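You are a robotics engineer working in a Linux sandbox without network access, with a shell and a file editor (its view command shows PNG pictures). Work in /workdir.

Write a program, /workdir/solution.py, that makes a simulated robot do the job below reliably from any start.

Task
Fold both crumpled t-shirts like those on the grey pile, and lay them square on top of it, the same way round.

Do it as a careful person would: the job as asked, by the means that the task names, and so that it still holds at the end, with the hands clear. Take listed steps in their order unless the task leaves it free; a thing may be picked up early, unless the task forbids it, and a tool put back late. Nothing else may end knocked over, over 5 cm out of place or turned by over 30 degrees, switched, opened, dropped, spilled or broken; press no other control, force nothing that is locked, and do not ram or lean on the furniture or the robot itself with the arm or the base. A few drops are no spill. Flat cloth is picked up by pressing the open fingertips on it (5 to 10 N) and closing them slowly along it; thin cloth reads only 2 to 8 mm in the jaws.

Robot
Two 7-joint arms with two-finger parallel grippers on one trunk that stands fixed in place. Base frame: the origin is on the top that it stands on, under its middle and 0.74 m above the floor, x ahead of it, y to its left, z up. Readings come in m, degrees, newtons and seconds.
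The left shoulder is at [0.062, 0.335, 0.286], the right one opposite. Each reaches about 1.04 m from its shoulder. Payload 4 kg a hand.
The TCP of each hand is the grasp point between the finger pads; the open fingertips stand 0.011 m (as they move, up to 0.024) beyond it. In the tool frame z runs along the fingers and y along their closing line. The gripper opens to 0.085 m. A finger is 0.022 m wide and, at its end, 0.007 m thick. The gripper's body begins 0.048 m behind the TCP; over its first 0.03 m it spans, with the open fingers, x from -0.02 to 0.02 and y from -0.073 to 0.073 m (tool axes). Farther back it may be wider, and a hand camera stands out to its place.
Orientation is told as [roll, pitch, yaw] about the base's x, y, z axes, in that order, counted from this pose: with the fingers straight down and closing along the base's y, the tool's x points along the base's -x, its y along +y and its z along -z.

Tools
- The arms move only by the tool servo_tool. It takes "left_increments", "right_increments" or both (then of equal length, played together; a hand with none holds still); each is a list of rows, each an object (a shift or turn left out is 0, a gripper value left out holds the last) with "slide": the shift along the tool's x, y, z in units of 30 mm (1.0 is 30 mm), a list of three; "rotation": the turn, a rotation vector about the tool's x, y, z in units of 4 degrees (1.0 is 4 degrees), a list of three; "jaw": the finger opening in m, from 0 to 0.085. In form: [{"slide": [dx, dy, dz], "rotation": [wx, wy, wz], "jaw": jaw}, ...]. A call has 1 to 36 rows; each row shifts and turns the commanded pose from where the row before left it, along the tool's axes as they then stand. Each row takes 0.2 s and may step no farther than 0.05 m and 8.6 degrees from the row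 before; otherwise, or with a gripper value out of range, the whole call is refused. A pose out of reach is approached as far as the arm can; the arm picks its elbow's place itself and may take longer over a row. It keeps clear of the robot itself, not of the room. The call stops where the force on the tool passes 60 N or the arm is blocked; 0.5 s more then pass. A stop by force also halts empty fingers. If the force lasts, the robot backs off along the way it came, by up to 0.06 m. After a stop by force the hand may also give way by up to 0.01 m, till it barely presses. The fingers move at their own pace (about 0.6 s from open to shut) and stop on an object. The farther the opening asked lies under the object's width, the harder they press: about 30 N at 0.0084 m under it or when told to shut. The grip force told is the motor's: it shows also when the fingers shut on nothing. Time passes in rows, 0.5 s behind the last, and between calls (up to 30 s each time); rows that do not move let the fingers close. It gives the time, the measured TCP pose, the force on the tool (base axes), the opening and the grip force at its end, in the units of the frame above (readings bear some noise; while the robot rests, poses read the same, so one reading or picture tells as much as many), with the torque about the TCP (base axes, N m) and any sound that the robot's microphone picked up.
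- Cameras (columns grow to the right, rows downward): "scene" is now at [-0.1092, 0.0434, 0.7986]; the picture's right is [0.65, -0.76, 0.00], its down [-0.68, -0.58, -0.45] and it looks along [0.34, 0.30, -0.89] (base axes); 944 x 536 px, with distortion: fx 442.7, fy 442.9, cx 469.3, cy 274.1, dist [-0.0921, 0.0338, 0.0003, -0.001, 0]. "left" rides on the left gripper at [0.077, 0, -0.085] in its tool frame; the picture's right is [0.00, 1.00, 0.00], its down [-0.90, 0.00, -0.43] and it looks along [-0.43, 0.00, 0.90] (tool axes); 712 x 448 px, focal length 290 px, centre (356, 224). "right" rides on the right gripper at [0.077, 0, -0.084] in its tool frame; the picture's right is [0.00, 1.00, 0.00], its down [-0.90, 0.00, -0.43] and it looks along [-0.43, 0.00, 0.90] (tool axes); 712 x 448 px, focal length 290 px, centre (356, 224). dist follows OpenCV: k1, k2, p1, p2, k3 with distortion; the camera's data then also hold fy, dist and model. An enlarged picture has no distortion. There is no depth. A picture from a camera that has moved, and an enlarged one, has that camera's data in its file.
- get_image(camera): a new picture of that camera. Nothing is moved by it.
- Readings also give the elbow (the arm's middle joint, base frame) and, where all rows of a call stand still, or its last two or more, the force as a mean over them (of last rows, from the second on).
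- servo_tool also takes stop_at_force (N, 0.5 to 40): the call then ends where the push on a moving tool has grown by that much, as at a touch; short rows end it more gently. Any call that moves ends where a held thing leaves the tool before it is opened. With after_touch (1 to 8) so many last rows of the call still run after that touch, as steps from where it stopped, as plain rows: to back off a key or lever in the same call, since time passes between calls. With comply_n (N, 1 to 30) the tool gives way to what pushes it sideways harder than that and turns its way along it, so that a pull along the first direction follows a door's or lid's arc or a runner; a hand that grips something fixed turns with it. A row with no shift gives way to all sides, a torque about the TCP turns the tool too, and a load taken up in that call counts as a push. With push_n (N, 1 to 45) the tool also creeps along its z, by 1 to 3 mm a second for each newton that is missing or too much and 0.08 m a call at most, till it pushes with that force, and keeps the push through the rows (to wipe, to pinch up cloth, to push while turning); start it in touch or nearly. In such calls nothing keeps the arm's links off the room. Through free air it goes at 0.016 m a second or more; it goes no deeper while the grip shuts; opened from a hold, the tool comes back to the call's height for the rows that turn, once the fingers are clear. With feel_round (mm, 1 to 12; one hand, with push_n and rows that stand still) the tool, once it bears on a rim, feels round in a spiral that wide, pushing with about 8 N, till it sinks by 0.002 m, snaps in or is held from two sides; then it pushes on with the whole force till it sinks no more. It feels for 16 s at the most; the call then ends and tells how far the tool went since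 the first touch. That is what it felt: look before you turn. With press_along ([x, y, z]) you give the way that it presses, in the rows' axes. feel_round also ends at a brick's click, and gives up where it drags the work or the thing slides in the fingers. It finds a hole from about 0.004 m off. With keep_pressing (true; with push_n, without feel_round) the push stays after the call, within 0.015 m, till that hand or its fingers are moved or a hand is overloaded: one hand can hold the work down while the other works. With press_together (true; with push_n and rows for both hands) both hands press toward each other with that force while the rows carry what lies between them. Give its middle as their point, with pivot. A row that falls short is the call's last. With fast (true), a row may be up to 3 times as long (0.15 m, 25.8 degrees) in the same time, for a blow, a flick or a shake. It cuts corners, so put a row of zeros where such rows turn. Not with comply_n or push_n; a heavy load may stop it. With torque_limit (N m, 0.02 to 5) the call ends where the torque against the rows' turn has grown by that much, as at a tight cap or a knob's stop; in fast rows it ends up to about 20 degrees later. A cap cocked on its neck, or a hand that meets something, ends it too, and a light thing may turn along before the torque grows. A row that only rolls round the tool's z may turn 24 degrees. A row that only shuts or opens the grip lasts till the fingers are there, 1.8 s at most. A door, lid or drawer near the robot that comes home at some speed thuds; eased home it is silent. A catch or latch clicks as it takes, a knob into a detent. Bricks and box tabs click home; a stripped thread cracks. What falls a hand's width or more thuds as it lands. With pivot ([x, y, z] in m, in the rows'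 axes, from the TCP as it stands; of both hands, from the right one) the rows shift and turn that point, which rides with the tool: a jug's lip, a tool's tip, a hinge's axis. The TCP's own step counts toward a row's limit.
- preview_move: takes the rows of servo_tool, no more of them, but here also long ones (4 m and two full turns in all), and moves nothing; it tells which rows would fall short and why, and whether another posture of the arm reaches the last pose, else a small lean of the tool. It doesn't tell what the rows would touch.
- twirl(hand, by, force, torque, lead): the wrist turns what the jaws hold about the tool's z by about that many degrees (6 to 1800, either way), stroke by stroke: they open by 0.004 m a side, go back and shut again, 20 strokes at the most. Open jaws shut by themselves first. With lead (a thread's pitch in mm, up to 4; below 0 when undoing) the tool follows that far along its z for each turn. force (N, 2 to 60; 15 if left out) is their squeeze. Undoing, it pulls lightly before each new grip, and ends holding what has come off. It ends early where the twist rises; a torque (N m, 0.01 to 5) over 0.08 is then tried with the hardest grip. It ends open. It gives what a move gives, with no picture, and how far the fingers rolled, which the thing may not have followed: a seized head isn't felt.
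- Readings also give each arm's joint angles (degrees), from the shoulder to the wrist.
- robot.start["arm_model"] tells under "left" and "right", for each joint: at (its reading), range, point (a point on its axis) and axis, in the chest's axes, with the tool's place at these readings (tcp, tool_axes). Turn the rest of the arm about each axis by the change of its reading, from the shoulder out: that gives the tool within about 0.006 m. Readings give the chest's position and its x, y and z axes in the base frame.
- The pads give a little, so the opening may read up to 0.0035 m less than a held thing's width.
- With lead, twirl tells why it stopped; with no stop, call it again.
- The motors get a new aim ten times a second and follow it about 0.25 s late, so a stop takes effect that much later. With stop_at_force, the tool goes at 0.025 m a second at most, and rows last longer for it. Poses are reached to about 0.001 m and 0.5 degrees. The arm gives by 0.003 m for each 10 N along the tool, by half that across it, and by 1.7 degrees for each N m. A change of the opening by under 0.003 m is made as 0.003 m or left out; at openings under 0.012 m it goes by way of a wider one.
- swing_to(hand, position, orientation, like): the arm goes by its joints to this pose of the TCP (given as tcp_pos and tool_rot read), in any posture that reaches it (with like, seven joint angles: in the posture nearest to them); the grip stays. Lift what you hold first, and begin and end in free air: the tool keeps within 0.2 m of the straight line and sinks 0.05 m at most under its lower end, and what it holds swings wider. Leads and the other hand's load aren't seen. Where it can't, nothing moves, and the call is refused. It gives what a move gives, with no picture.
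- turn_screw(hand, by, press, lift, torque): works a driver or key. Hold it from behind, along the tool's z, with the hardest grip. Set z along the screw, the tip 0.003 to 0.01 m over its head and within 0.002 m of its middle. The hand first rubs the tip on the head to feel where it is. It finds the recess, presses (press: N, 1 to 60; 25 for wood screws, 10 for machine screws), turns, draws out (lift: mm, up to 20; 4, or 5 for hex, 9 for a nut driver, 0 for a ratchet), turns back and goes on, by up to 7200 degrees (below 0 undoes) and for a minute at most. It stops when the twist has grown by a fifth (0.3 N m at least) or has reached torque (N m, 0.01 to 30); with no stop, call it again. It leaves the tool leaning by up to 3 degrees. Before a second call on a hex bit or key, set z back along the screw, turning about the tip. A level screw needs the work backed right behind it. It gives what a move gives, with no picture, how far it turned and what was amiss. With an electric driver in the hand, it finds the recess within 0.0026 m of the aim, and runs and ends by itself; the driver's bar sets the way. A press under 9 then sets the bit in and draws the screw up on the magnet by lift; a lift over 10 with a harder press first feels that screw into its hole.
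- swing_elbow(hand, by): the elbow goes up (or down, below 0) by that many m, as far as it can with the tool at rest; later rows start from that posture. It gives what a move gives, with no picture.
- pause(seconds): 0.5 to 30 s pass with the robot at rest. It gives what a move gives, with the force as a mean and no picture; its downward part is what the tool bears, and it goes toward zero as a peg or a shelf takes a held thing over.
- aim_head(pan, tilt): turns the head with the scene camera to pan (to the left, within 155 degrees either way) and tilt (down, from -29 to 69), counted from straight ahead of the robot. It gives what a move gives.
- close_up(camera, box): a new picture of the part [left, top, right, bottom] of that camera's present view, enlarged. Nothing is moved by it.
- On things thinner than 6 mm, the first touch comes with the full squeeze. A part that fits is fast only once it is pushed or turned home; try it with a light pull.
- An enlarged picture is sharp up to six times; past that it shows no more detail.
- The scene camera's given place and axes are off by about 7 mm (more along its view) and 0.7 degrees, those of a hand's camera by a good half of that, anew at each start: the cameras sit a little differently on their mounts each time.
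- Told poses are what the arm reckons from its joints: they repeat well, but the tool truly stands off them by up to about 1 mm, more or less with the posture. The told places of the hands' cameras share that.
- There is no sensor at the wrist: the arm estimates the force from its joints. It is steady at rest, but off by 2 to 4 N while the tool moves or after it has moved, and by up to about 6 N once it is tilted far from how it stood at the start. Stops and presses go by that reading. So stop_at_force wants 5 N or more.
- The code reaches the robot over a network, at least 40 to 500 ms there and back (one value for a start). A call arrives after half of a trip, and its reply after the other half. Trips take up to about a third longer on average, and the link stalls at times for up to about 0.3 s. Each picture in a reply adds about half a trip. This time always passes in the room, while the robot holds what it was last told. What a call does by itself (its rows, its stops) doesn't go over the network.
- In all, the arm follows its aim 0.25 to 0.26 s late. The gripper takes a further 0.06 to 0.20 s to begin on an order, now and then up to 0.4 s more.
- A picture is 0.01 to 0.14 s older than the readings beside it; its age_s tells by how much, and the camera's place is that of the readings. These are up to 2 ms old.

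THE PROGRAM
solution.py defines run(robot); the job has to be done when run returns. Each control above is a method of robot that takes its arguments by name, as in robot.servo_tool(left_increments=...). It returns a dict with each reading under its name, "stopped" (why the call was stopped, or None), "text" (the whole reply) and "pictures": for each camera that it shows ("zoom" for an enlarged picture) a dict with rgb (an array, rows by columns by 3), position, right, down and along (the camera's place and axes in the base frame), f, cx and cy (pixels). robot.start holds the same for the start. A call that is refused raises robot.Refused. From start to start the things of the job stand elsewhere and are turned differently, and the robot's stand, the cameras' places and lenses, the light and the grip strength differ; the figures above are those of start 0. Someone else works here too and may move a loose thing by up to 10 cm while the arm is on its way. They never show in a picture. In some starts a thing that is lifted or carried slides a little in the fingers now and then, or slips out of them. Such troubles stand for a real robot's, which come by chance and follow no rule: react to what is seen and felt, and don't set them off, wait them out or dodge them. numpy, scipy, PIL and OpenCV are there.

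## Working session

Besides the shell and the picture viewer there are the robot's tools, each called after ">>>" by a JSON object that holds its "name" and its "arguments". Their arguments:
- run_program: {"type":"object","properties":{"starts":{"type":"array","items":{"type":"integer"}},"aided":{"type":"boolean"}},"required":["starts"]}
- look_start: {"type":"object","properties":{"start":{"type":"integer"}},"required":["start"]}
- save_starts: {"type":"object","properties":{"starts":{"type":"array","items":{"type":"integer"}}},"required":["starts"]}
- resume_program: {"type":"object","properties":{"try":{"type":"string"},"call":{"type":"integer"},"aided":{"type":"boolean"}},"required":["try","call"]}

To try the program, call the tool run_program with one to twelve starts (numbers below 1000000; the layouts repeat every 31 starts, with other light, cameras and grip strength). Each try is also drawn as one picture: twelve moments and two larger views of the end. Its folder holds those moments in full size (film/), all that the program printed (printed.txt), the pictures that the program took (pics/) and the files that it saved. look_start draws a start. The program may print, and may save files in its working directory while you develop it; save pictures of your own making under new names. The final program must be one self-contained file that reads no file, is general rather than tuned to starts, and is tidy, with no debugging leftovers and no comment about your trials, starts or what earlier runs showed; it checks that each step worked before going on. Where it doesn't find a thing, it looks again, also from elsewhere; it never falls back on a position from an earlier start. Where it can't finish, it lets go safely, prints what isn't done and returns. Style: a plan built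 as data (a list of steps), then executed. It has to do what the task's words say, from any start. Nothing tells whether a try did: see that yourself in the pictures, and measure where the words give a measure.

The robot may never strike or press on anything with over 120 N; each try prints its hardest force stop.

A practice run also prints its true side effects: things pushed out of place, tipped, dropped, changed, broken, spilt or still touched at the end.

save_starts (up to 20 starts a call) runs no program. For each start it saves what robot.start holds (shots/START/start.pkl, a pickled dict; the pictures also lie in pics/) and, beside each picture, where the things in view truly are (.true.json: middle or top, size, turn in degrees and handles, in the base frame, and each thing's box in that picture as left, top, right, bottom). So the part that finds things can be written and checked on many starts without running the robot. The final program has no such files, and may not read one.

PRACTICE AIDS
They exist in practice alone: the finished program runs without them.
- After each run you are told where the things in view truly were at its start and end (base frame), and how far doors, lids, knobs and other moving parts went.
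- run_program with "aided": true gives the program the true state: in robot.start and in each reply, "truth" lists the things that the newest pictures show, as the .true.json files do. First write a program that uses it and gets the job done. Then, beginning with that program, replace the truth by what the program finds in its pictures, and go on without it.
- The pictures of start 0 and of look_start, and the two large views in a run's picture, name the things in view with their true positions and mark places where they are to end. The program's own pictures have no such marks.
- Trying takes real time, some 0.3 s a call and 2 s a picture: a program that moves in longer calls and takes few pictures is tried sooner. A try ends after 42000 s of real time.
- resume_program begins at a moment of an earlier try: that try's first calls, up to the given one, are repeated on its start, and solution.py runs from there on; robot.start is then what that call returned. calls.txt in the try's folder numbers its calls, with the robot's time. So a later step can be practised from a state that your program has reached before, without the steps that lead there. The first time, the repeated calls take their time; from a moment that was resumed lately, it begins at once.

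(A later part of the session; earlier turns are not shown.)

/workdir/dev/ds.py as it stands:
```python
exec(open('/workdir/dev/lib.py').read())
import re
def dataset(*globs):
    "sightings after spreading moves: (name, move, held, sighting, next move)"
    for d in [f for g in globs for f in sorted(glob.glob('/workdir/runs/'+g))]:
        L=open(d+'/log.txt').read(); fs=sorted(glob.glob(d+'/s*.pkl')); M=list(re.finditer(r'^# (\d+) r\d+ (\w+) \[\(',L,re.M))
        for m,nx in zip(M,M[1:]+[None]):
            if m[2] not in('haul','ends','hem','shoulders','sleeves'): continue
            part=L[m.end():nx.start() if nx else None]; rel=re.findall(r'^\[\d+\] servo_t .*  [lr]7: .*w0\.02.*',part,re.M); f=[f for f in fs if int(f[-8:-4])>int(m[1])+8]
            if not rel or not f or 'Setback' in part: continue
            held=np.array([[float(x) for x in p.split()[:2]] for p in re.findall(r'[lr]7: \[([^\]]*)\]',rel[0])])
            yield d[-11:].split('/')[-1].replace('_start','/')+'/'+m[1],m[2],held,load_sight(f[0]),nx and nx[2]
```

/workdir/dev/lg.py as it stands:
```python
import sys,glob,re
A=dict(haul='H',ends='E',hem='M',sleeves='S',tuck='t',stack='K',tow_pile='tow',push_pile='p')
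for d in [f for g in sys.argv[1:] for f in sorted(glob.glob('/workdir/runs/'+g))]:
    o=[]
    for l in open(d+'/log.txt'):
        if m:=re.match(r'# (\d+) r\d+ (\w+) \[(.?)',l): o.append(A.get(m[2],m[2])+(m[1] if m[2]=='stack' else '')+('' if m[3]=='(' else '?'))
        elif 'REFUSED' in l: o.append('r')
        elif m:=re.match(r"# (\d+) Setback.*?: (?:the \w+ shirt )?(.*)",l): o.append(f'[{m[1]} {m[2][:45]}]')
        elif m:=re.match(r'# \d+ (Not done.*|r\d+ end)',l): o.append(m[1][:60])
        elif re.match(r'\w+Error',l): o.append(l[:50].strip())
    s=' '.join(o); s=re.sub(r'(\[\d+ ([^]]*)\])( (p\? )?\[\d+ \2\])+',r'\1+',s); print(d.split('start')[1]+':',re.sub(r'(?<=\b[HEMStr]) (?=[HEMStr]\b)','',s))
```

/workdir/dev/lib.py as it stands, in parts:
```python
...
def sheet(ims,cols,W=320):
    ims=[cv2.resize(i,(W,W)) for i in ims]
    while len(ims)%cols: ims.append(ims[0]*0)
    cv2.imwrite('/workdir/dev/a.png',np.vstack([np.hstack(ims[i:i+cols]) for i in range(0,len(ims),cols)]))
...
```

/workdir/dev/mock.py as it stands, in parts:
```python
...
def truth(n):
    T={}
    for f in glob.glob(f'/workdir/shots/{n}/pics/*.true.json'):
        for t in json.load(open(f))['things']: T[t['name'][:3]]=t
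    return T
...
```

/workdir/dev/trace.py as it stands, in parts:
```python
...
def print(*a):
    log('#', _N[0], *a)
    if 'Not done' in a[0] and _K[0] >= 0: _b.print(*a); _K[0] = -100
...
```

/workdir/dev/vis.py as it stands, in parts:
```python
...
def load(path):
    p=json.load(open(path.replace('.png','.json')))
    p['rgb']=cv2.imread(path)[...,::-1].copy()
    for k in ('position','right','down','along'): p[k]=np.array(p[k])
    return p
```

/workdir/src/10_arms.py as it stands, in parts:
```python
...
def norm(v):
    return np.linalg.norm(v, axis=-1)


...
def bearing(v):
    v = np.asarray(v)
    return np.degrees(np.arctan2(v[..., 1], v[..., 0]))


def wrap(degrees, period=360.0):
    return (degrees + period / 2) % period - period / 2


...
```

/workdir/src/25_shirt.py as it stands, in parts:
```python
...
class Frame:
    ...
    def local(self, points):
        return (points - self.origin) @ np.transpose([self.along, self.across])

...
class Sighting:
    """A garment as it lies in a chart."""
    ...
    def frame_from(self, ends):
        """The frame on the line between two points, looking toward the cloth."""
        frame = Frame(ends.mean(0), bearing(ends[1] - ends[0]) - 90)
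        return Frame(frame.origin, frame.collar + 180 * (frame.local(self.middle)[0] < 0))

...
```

```bash
cd /workdir && export OMP_NUM_THREADS=1; cp -r src bak/src_040; python3 dev/lg.py '040*'; python3 dev/t6.py '040*' | cut -c1-135
```

```text
131: HrHEMSMt [179 cannot be folded where it lies] EEHEEMSMSMSMEEHE [537 does not come to lie flat] EHEEH TimeoutError: time limit r13013 end
33: HEMtt K142 HEMSMtt K300 r6369 end
34: HHEMtt tow tow K188 HEEHEEHEEHEEHEHE [485 does not come to lie flat] EMtt K576 p p r10765 end
35: HHEEMSMtt [205 has a side that does not lie as it should] E [222 the fingers did not catch the cloth] EHHHEMSMtt tow tow K445 EHEHEMtt K627 p p r11535 end
41: HrHEMSrMtt tow tow K221 [238 does not match the pile's edges] HEHEHEHEEMSrMtt K519 HEHEEM TimeoutError: time limit r13037 end
42: HHEMtt tow tow K168 [174 seems to have been moved] K184 EHEHHHHEEHEEMSEM [476 does not come to lie flat] tt K530 [547 does not match the pile's edges] H [558 the fingers did not catch the cloth] HEHEH TimeoutError: time limit r13023 end
49: HEMtt K143 HEMSMtt K308 r6224 end
53: HrHEMSrMtt tow tow K227 [244 sticks out at a side] HEHEHEEHEHEEMtt K537 HrEHHEEMtt TimeoutError: time limit r13001 end
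57: HHEMtt tow tow K179 [185 seems to have been moved] K195 [210 sticks out at a side] HHEHEHHEEHEHEEMSM [510 does not come to lie flat] tt K573 HEEMSEMtt K774 TimeoutError: time limit r13034 end
60: HHEEMtt tow tow K190 HEHEEHEEMSMtt K451 p r9280 end
92: HEMtt K143 HEMSMtt K303 r6715 end
99: HHEMSrMtt tow K218 HEHEHEHEHEHE TimeoutError: time limit r13015 end
 33/142  strip 177 179 175 174 174 175 s111 | pack 182 196 204 212 212 s128 rect 212 231 fill 0.87 x -111 120 y -119  95 a1 z80
 33/300  strip 174 171 163 152 147 139 s110 | pack 168 171 181 188 178 s120 rect 189 219 fill 0.88 x -108 111 y -104  85 a-2 z109
 34/188  strip 167 163 157 158 160 160 s114 | pack 164 179 195 207 208 s119 rect 209 226 fill 0.85 x -117 110 y -109  99 a2 z88
 34/576  strip 170 175 169 165 167 167 s112 | pack 168 173 185 187 181 s120 rect 188 208 fill 0.89 x -112 101 y -90  99 a2 z106
 35/445  strip 178 178 176 174 178 175 s112 | pack 173 189 199 200 191 s122 rect 203 220 fill 0.88 x -109 111 y -100 103 a-0 z79
 35/627  strip 172 165 162 157 158 159 s113 | pack 163 174 185 200 202 s122 rect 202 211 fill 0.84 x -110 102 y -103  99 a3 z104
 41/221  strip 171 166 164 161 163 160 s110 | pack 172 184 201 211 202 s122 rect 212 224 fill 0.85 x -105 120 y -129  86 a-4 z74
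 41/519  strip 172 167 164 161 163 163 s108 | pack 172 179 190 193 196 s119 rect 197 219 fill 0.88 x -108 112 y -116  82 a0 z81
 42/168  strip 176 174 168 160 158 157 s109 | pack 156 158 163 165 168 s109 rect 177 430 fill 0.91 x -117 313 y 266 451 a179 z29
 42/184  strip 177 174 167 160 159 157 s109 | pack 173 178 194 208 209 s117 rect 210 228 fill 0.84 x -117 112 y -113  97 a0 z79
 42/530  strip 173 170 165 158 151 151 s116 | pack 170 182 200 211 188 s123 rect 210 210 fill 0.85 x -103 108 y -122  88 a-2 z107
 49/143  strip 178 172 167 162 162 163 s115 | pack 174 180 190 196 188 s126 rect 197 228 fill 0.90 x -112 116 y -99  97 a1 z78
 49/308  strip 175 179 176 172 174 176 s114 | pack 176 184 198 203 200 s122 rect 204 216 fill 0.88 x -111 106 y -105 100 a0 z106
 53/227  strip 167 164 163 156 152 148 s112 | pack 162 172 189 202 198 s124 rect 206 219 fill 0.83 x -114 105 y -120  86 a1 z86
 53/537  strip 172 163 157 154 156 152 s112 | pack 168 183 196 204 200 s120 rect 204 217 fill 0.88 x -113 106 y -113  91 a1 z83
 57/179  strip 165 171 168 160 158 157 s108 | pack 156 158 163 166 167 s108 rect 169 426 fill 0.92 x -173 251 y 278 450 a-180 z36
 57/195  strip 165 169 168 159 156 155 s108 | pack 177 182 207 209 200 s125 rect 214 231 fill 0.84 x -125 109 y -115 102 a1 z83
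 57/573  strip 169 166 158 154 160 158 s103 | pack 173 176 194 198 184 s116 rect 201 229 fill 0.86 x -122 110 y -103  98 a1 z89
 60/190  strip 168 172 169 166 166 167 s113 | pack 169 184 198 208 209 s126 rect 209 231 fill 0.87 x -116 118 y -107 104 a-1 z81
 60/451  strip 170 167 165 163 162 164 s111 | pack 170 179 192 197 184 s122 rect 199 216 fill 0.87 x -113 105 y -103  96 a3 z105
 92/143  strip 165 169 165 167 171 169 s110 | pack 172 184 198 207 206 s120 rect 209 224 fill 0.86 x -114 112 y -102 106 a2 z83
 92/303  strip 164 172 176 178 180 182 s114 | pack 178 188 201 210 206 s114 rect 211 212 fill 0.86 x -111 104 y -102 110 a3 z112
 99/218  strip 174 173 169 167 168 166 s117 | pack 178 190 201 197 193 s125 rect 204 226 fill 0.87 x -111 114 y -113  92 a2 z81
```

View /workdir/dev/a.png

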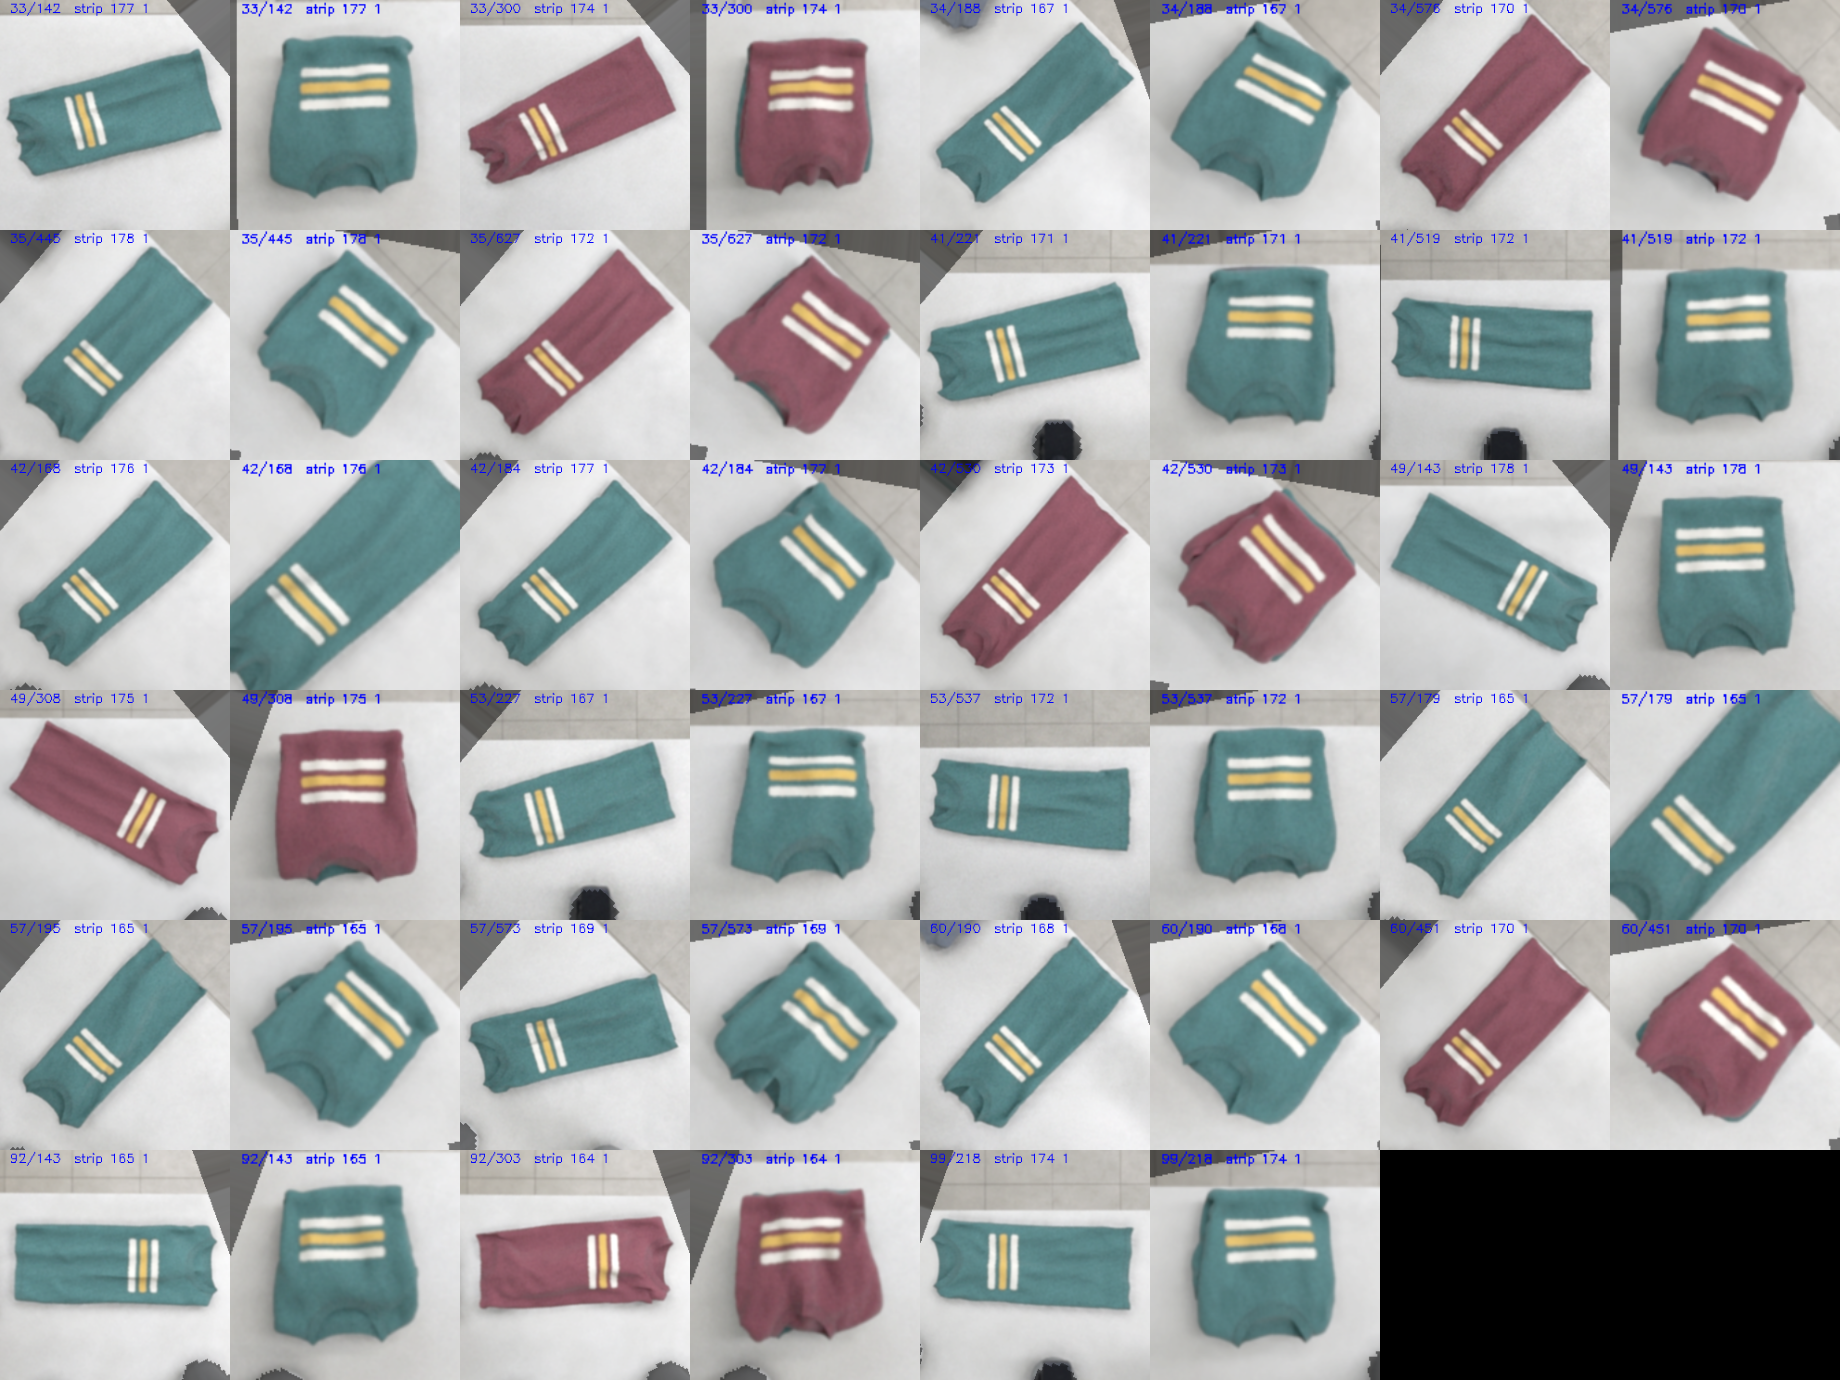

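```bash
cd /workdir && export OMP_NUM_THREADS=1; python3 dev/seq.py 10 190 040_start34:200:500 040_start99:230:999 040_start42:200:420 040_start60:200:340 040_start53:240:470
```

```text
61
```

View /workdir/dev/a.png

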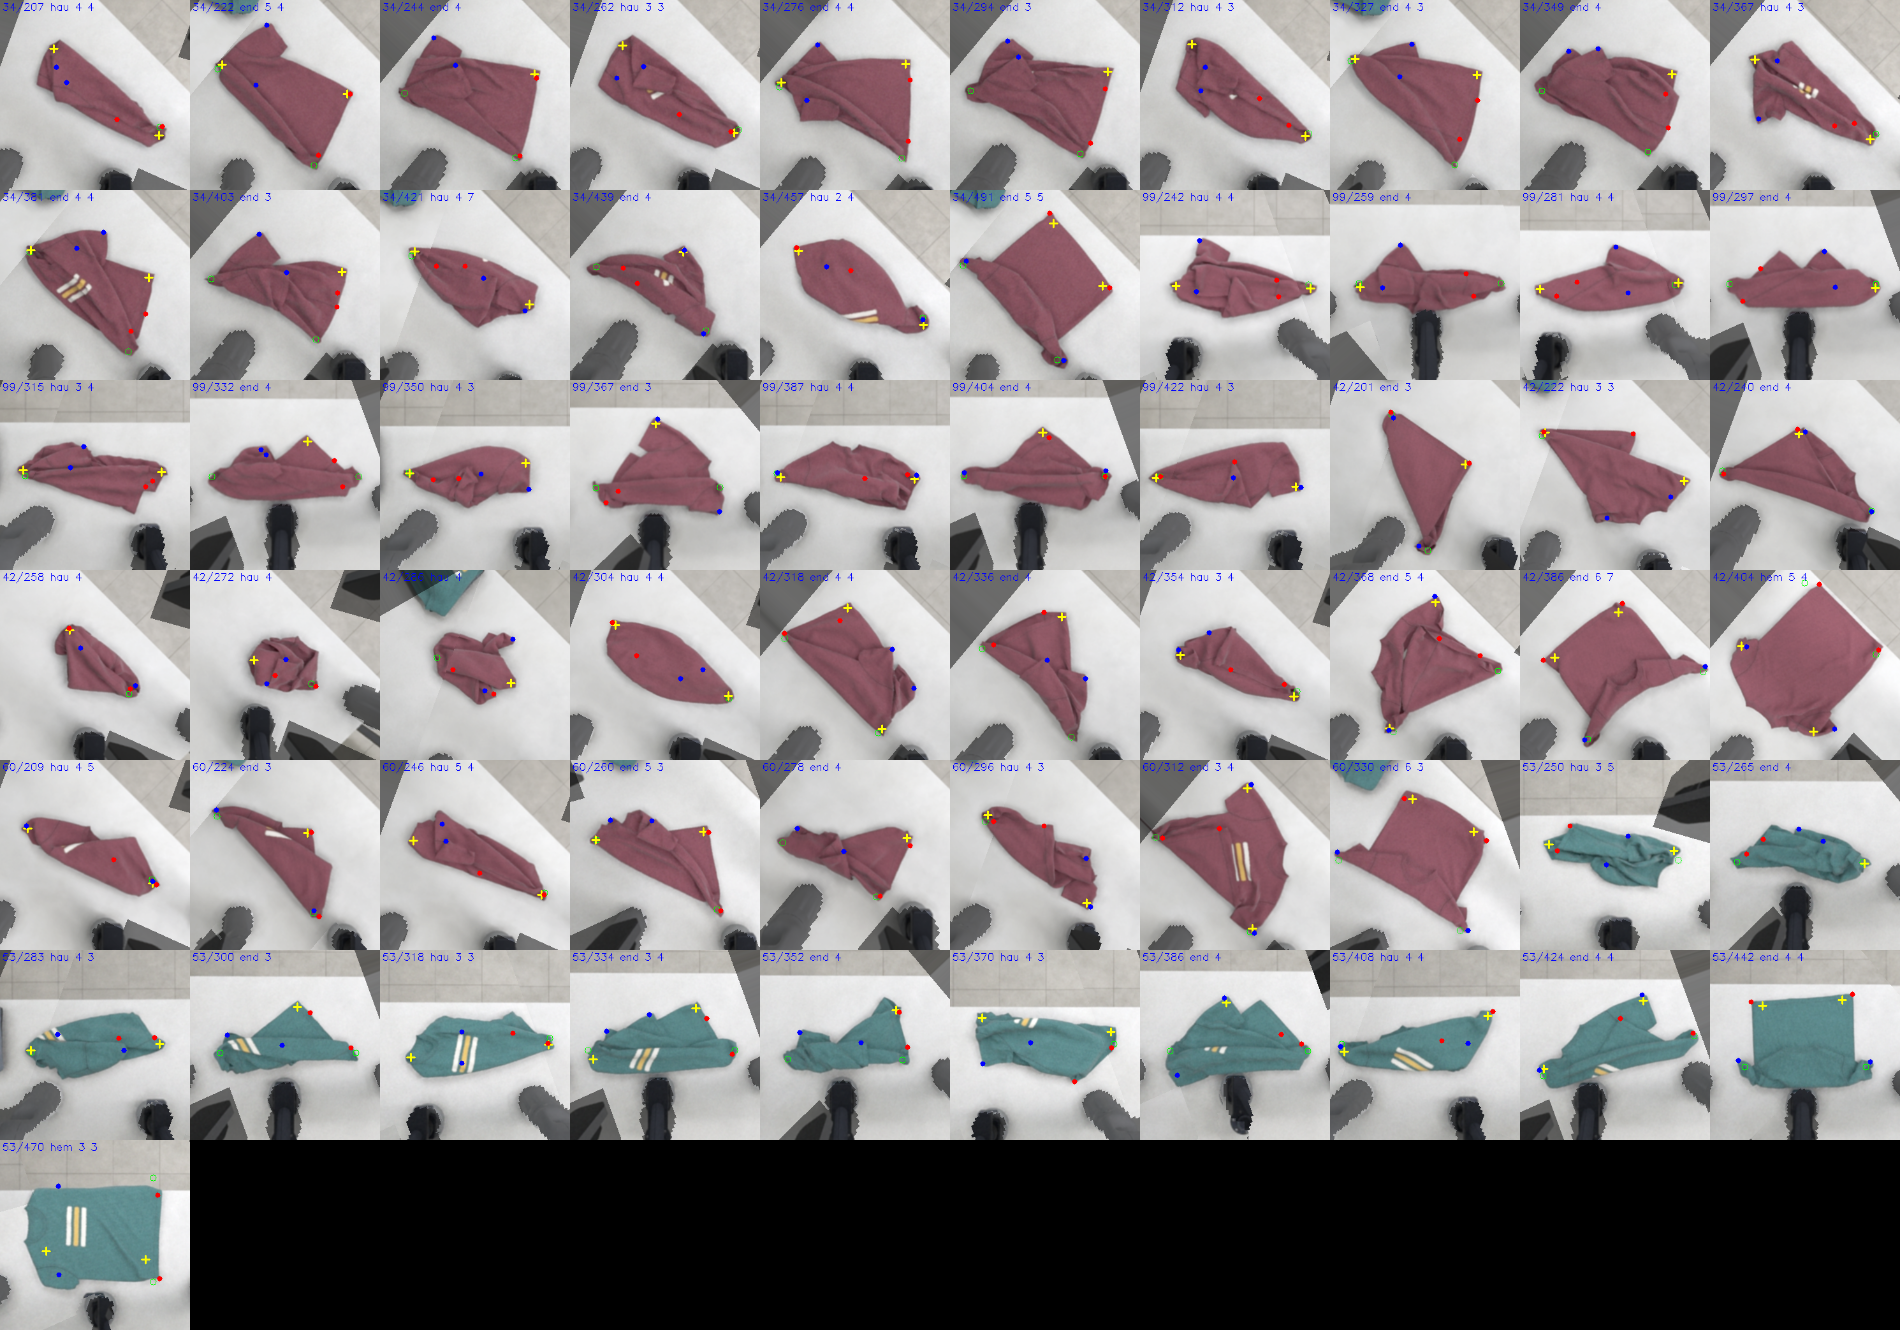

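```bash
cd /workdir && export OMP_NUM_THREADS=1; cat > dev/t29.py <<'EOF'
exec(open('/workdir/dev/ds.py').read())
rows=[]
for name,mv,held,S,nx in dataset('024*','031*','032*','035*','038*','039*','040*',*sys.argv[1:]):
    if not S.truth: continue
    rows.append(dict(name=name,mv=mv,nx=nx,held=held,outline=S.outline,middle=S.middle,C=np.array(S.truth['own_corners'])[:,:2],neck=np.array(S.truth['neck'])[:2],key=S.d['key'],hidden=S.hidden,png=S.d['png'],corner=S.d['corner'],table=S.d['table']))
pickle.dump(rows,open('/workdir/dev/rows.pk','wb')); print(len(rows))
EOF
python3 dev/t29.py; cat > dev/t30.py <<'EOF'
exec(open('/workdir/dev/lib.py').read())
from collections import Counter,defaultdict
R=pickle.load(open('/workdir/dev/rows.pk','rb'))
def kind(r,p,tol=.05):
    d=norm(r['C']-p); return 'S'*int((d[2:]<tol+.015).sum())+'h'*int((d[:2]<tol).sum()) or ('n' if norm(r['neck']-p)<.09 else 'x')
for r in R:
    r['kind']=r['mv'][0].upper()+':'+'+'.join(sorted(kind(r,p) for p in r['held'])); r['ok']=False
    if len(r['held'])==2 and r['mv']=='ends':
        S=Sighting.__new__(Sighting); S.middle=r['middle']; F=r['F']=S.frame_from(r['held']); l=F.local(r['C']); reach=F.local(r['outline'])[:,0].max()
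        r['ok']=norm(r['C'][0]-r['C'][1])>.27 and min(l[0,0],l[1,0])>reach-.06 and reach>.08
if __name__=='__main__' and len(sys.argv)==1:
    D=defaultdict(list); N=defaultdict(Counter)
    for i,r in enumerate(R):
        if r['mv'] not in('haul','ends'): continue
        run=r['name'].rsplit('/',1)[0]; seq=list(itertools.takewhile(lambda q:q['name'].startswith(run+'/') and q['key']==r['key'],R[i:i+12]))
        k=next((j for j,q in enumerate(seq) if q['ok']),None)
        if k is not None or len(seq)>3: D[r['kind']].append(9 if k is None else min(k,9))
        if len(seq)>1: N[r['kind']][seq[1]['kind']]+=1
    for k in sorted(D):
        if len(D[k])>3: print(k,np.bincount(D[k],minlength=10),dict(N[k].most_common(5)))
EOF
python3 dev/t30.py
```

```text
957
E:S+S [121   1   2   0   1   0   0   1   0   4] {'H:h+h': 95, 'H:h+x': 19, 'E:S+h': 8, 'H:h': 5, 'E:S+S': 3}
E:S+Sh [0 0 2 7 4 2 2 0 2 5] {'H:h': 11, 'E:S+Sh': 6, 'E:S+h': 3, 'H:x': 2, 'H:n': 2}
E:S+h [ 0 41  7 10  3  3  6  2  4 34] {'E:S+S': 45, 'E:S+h': 29, 'H:S': 19, 'H:h': 12, 'E:h+n': 3}
E:S+x [0 6 2 1 4 0 1 1 2 4] {'E:S+S': 7, 'E:S+x': 3, 'E:n+x': 3, 'H:h': 3, 'H:h+h': 2}
E:h+n [ 0  0  3 11  7  6  2  1  1 16] {'E:h+n': 16, 'H:S': 11, 'E:S+h': 8, 'H:h': 7, 'H:x': 3}
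E:h+x [0 0 2 0 3 0 0 0 0 1] {'E:S+h': 4, 'H:S': 3}
E:n+x [ 0  0  2  3  6  8  2  3  2 29] {'H:x': 19, 'E:n+x': 18, 'H:n': 6, 'H:S': 5, 'E:S+x': 3}
H:S [ 0 60 24  3  3  3  1  3  1 17] {'E:S+S': 68, 'E:S+h': 33, 'E:S+Sh': 9, 'E:S+x': 8, 'H:x': 4}
H:Sh [0 0 2 1 0 2 1 1 1 1] {'E:S+Sh': 6, 'E:S+h': 2, 'H:h': 1}
H:h [ 0  1 15  5  3  3  1  3  1  9] {'E:S+h': 27, 'E:h+n': 8, 'H:x': 2, 'E:h+x': 2, 'H:S': 1}
H:n [ 0  0  0  2  1  2  3  3  0 12] {'E:h+n': 11, 'E:n+x': 9, 'E:hh+n': 2, 'E:S+x': 1, 'H:h': 1}
H:x [ 0  0  2  5  5  1  2  1  3 21] {'E:n+x': 17, 'E:S+x': 5, 'H:n': 4, 'H:x': 3, 'H:S': 3}
```

```bash
cd /workdir && export OMP_NUM_THREADS=1; cat > dev/t31.py <<'EOF'
import sys; A=sys.argv[1:]; sys.argv=['x','y']
exec(open('/workdir/dev/t30.py').read())
def turning(o,k): return wrap(bearing(np.roll(o,-k,0)-o)-bearing(o-np.roll(o,k,0)))
def cands(r,K=6,cmin=40,nmin=35):
    o=r['outline']; t=turning(o,K); t*=np.sign(t.sum()); n=len(o)
    corners=np.flatnonzero((t==ndimage.maximum_filter1d(t,11,mode='wrap'))&(t>cmin))
    notches=np.flatnonzero((t==ndimage.minimum_filter1d(t,11,mode='wrap'))&(t<-nmin)&~r['hidden'])
    out=[]
    for j in notches:
        for s in(1,-1):
            i=corners[((corners-j)*s%n).argmin()]; i2=corners[((corners-i-s)*s%n).argmin()]; io=corners[((j-corners)*s%n).argmin()]
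            out.append(dict(p=o[i],notch=o[j],d=norm(o[i]-o[j]),na=-t[j],ca=t[i],d2=norm(o[i2]-o[i]),ca2=t[i2],do=norm(o[io]-o[j]),dh=norm(r['held']-o[i]).min(),p2=o[i2],
              out=r['F'].local(o[i])[0] if 'F' in r else 0, y=norm(r['C'][2:]-o[i]).min(),y2=norm(r['C'][2:]-o[i2]).min(),yh=norm(r['C'][:2]-o[i]).min(),name=r['name'],kind=r['kind']))
    return out
def pic(r,marks,half=.3):
    im=cv2.imdecode(r['png'],-1); rgb=np.ascontiguousarray(np.uint8(255*(im[...,2::-1]/255.)**.6)); P=lambda p:tuple(np.round((p-r['corner'])/.002).astype(int).tolist())
    for i,t in enumerate(r['C']): cv2.circle(rgb,P(t),4,(0,0,255) if i<2 else (255,0,0),-1)
    for h in r['held']: cv2.circle(rgb,P(h),5,(0,255,0),1)
    for a,b,c in marks: cv2.line(rgb,P(a),P(b),c,1); cv2.drawMarker(rgb,P(a),c,0,10,2)
    x,y=P(r['middle']); k=int(half/.002); rgb=cv2.copyMakeBorder(rgb,k,k,k,k,0)[y:y+2*k,x:x+2*k]; rgb=np.ascontiguousarray(np.rot90(rgb[::-1])); cv2.putText(rgb,r['name']+r['kind'],(3,16),0,.55,(255,0,0),1); return rgb
if not A:
  ims=[]
  for mv in('ends','haul'):
    Q=[c for r in R if r['mv']==mv and not r['ok'] for c in cands(r) if c['dh']>.07]
    for fx,fy,sx,sy in(('d','na',.3,150),('d','do',.3,.35),('d2','ca',.35,150),('out','dh',.4,.45)):
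        im=np.full((400,400,3),255,np.uint8)
        for c in Q: cv2.circle(im,(int(c[fx]/sx*400),399-int(c[fy]/sy*400)),2,(255,0,0) if c['y']<.04 else (0,170,0) if c['y']<.105 and c['y2']<.04 else (0,0,255),-1)
        cv2.putText(im,f'{mv} x {fx} {sx} y {fy} {sy}',(5,15),0,.5,(0,0,0)); cv2.rectangle(im,(0,0),(399,399),(0,0,0)); ims.append(im)
  sheet(ims,4,400)
EOF
python3 dev/t31.py
```

```text
(no output)
```

View /workdir/dev/a.png

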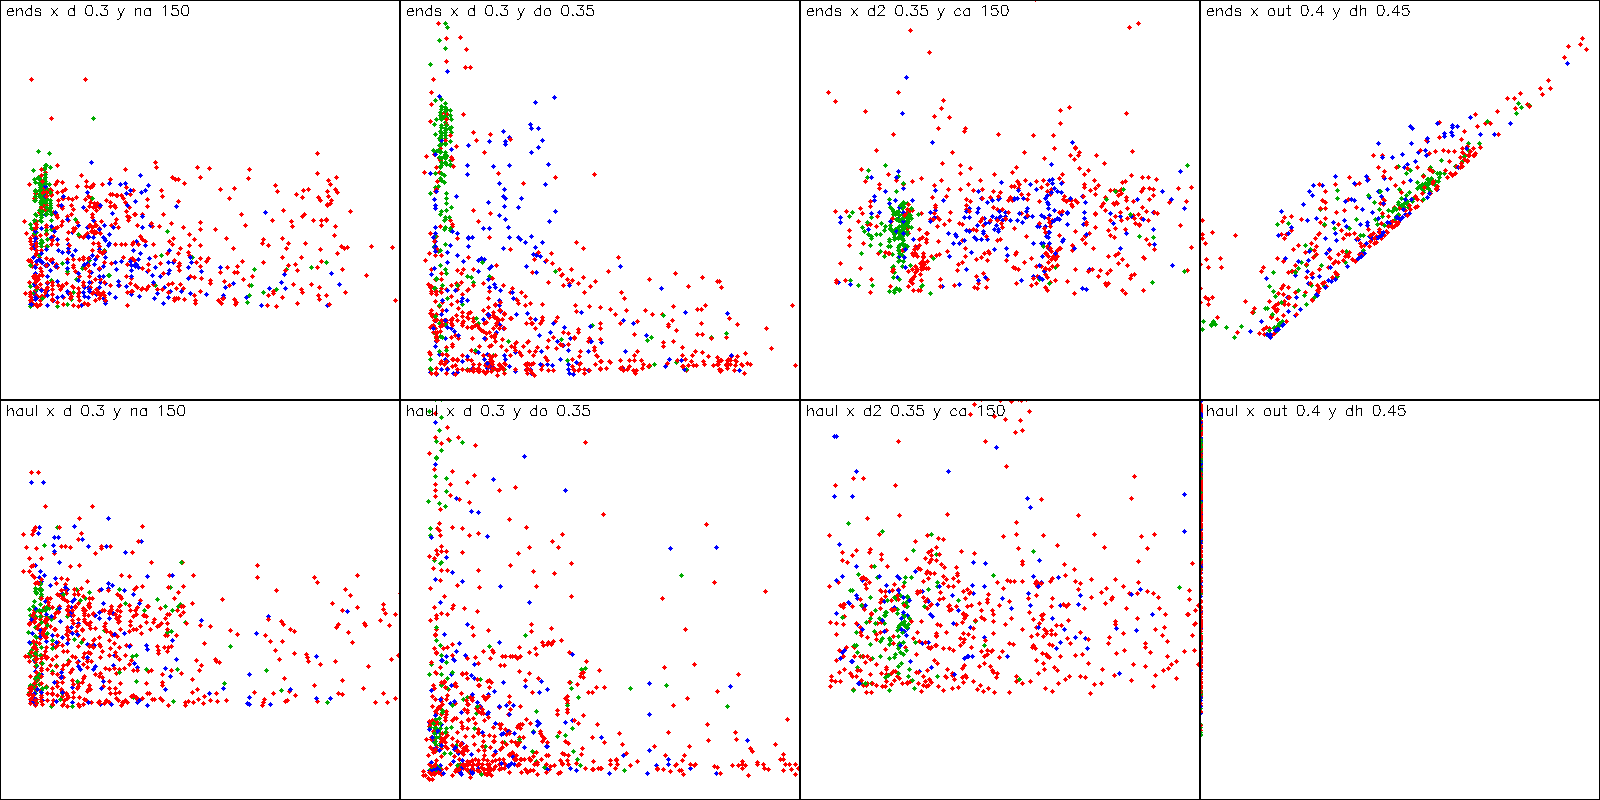

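```bash
cd /workdir && export OMP_NUM_THREADS=1; cat > dev/t32.py <<'EOF'
import sys; sys.argv=['x','y']
exec(open('/workdir/dev/t31.py').read())
E=[r for r in R if r['mv']=='ends' and not r['ok'] and 'F' in r]
def lobes(r,win=21,omin=.1):
    o=r['outline']; out=r['F'].local(o)[:,0]; t=turning(o,6); t*=np.sign(t.sum())
    return o,out,t,np.flatnonzero((out==ndimage.maximum_filter1d(out,win,mode='wrap'))&(out>omin)&(t>25))
def rule(r,nmin=45,nout=.06,dmax=.125,win=21):
    o,out,t,P=lobes(r,win); N=np.flatnonzero((t==ndimage.minimum_filter1d(t,11,mode='wrap'))&(t<-nmin)&(out>nout)&~r['hidden'])
    if not len(N) or not len(P): return None
    d=norm(o[P][:,None]-o[N]); i,j=np.unravel_index((np.abs(d-.075)).argmin(),d.shape)
    return (o[P[i]],o[N[j]]) if d[i,j]<dmax else None
isS=lambda r,p:norm(r['C'][2:]-p).min()<.05
if __name__=='__main__':
  avail=[any(isS(r,p) for p in r['outline'][lobes(r)[3]]) for r in E]; print(len(E),sum(avail),'farthest is sleeve',sum(isS(r,r['outline'][lobes(r)[1].argmax()]) and a for r,a in zip(E,avail)),Counter((len(lobes(r)[3]),a) for r,a in zip(E,avail)))
  for k in itertools.product((35,50),(.05,.08),(.105,.125),(21,41)):
    c=Counter((a,None if (x:=rule(r,*k)) is None else bool(isS(r,x[0]))) for r,a in zip(E,avail)); print(k,'hit',c[True,True],'wrong',c[True,False],'miss',c[True,None],'false',c[False,False])
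  ims=[pic(r,[(*x,(0,255,255))] if x else []) for r,a in zip(E,avail) if ((x:=rule(r)) and not isS(r,x[0])) or (a and not x)]
  print(len(ims)); sheet(ims[:60],10,190)
EOF
python3 dev/t32.py
```

```text
327 167 farthest is sleeve 131 Counter({(1, True): 93, (0, False): 85, (2, True): 64, (1, False): 61, (2, False): 12, (3, True): 10, (3, False): 2})
(35, 0.05, 0.105, 21) hit 71 wrong 12 miss 84 false 21
(35, 0.05, 0.105, 41) hit 65 wrong 9 miss 93 false 20
(35, 0.05, 0.125, 21) hit 148 wrong 12 miss 7 false 24
(35, 0.05, 0.125, 41) hit 145 wrong 10 miss 12 false 23
(35, 0.08, 0.105, 21) hit 60 wrong 12 miss 95 false 20
(35, 0.08, 0.105, 41) hit 54 wrong 10 miss 103 false 19
(35, 0.08, 0.125, 21) hit 130 wrong 12 miss 25 false 22
(35, 0.08, 0.125, 41) hit 128 wrong 10 miss 29 false 21
(50, 0.05, 0.105, 21) hit 59 wrong 10 miss 98 false 12
(50, 0.05, 0.105, 41) hit 53 wrong 8 miss 106 false 11
(50, 0.05, 0.125, 21) hit 138 wrong 10 miss 19 false 14
(50, 0.05, 0.125, 41) hit 134 wrong 8 miss 25 false 13
(50, 0.08, 0.105, 21) hit 48 wrong 10 miss 109 false 9
(50, 0.08, 0.105, 41) hit 42 wrong 8 miss 117 false 8
(50, 0.08, 0.125, 21) hit 119 wrong 10 miss 38 false 10
(50, 0.08, 0.125, 41) hit 116 wrong 8 miss 43 false 9
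43
```

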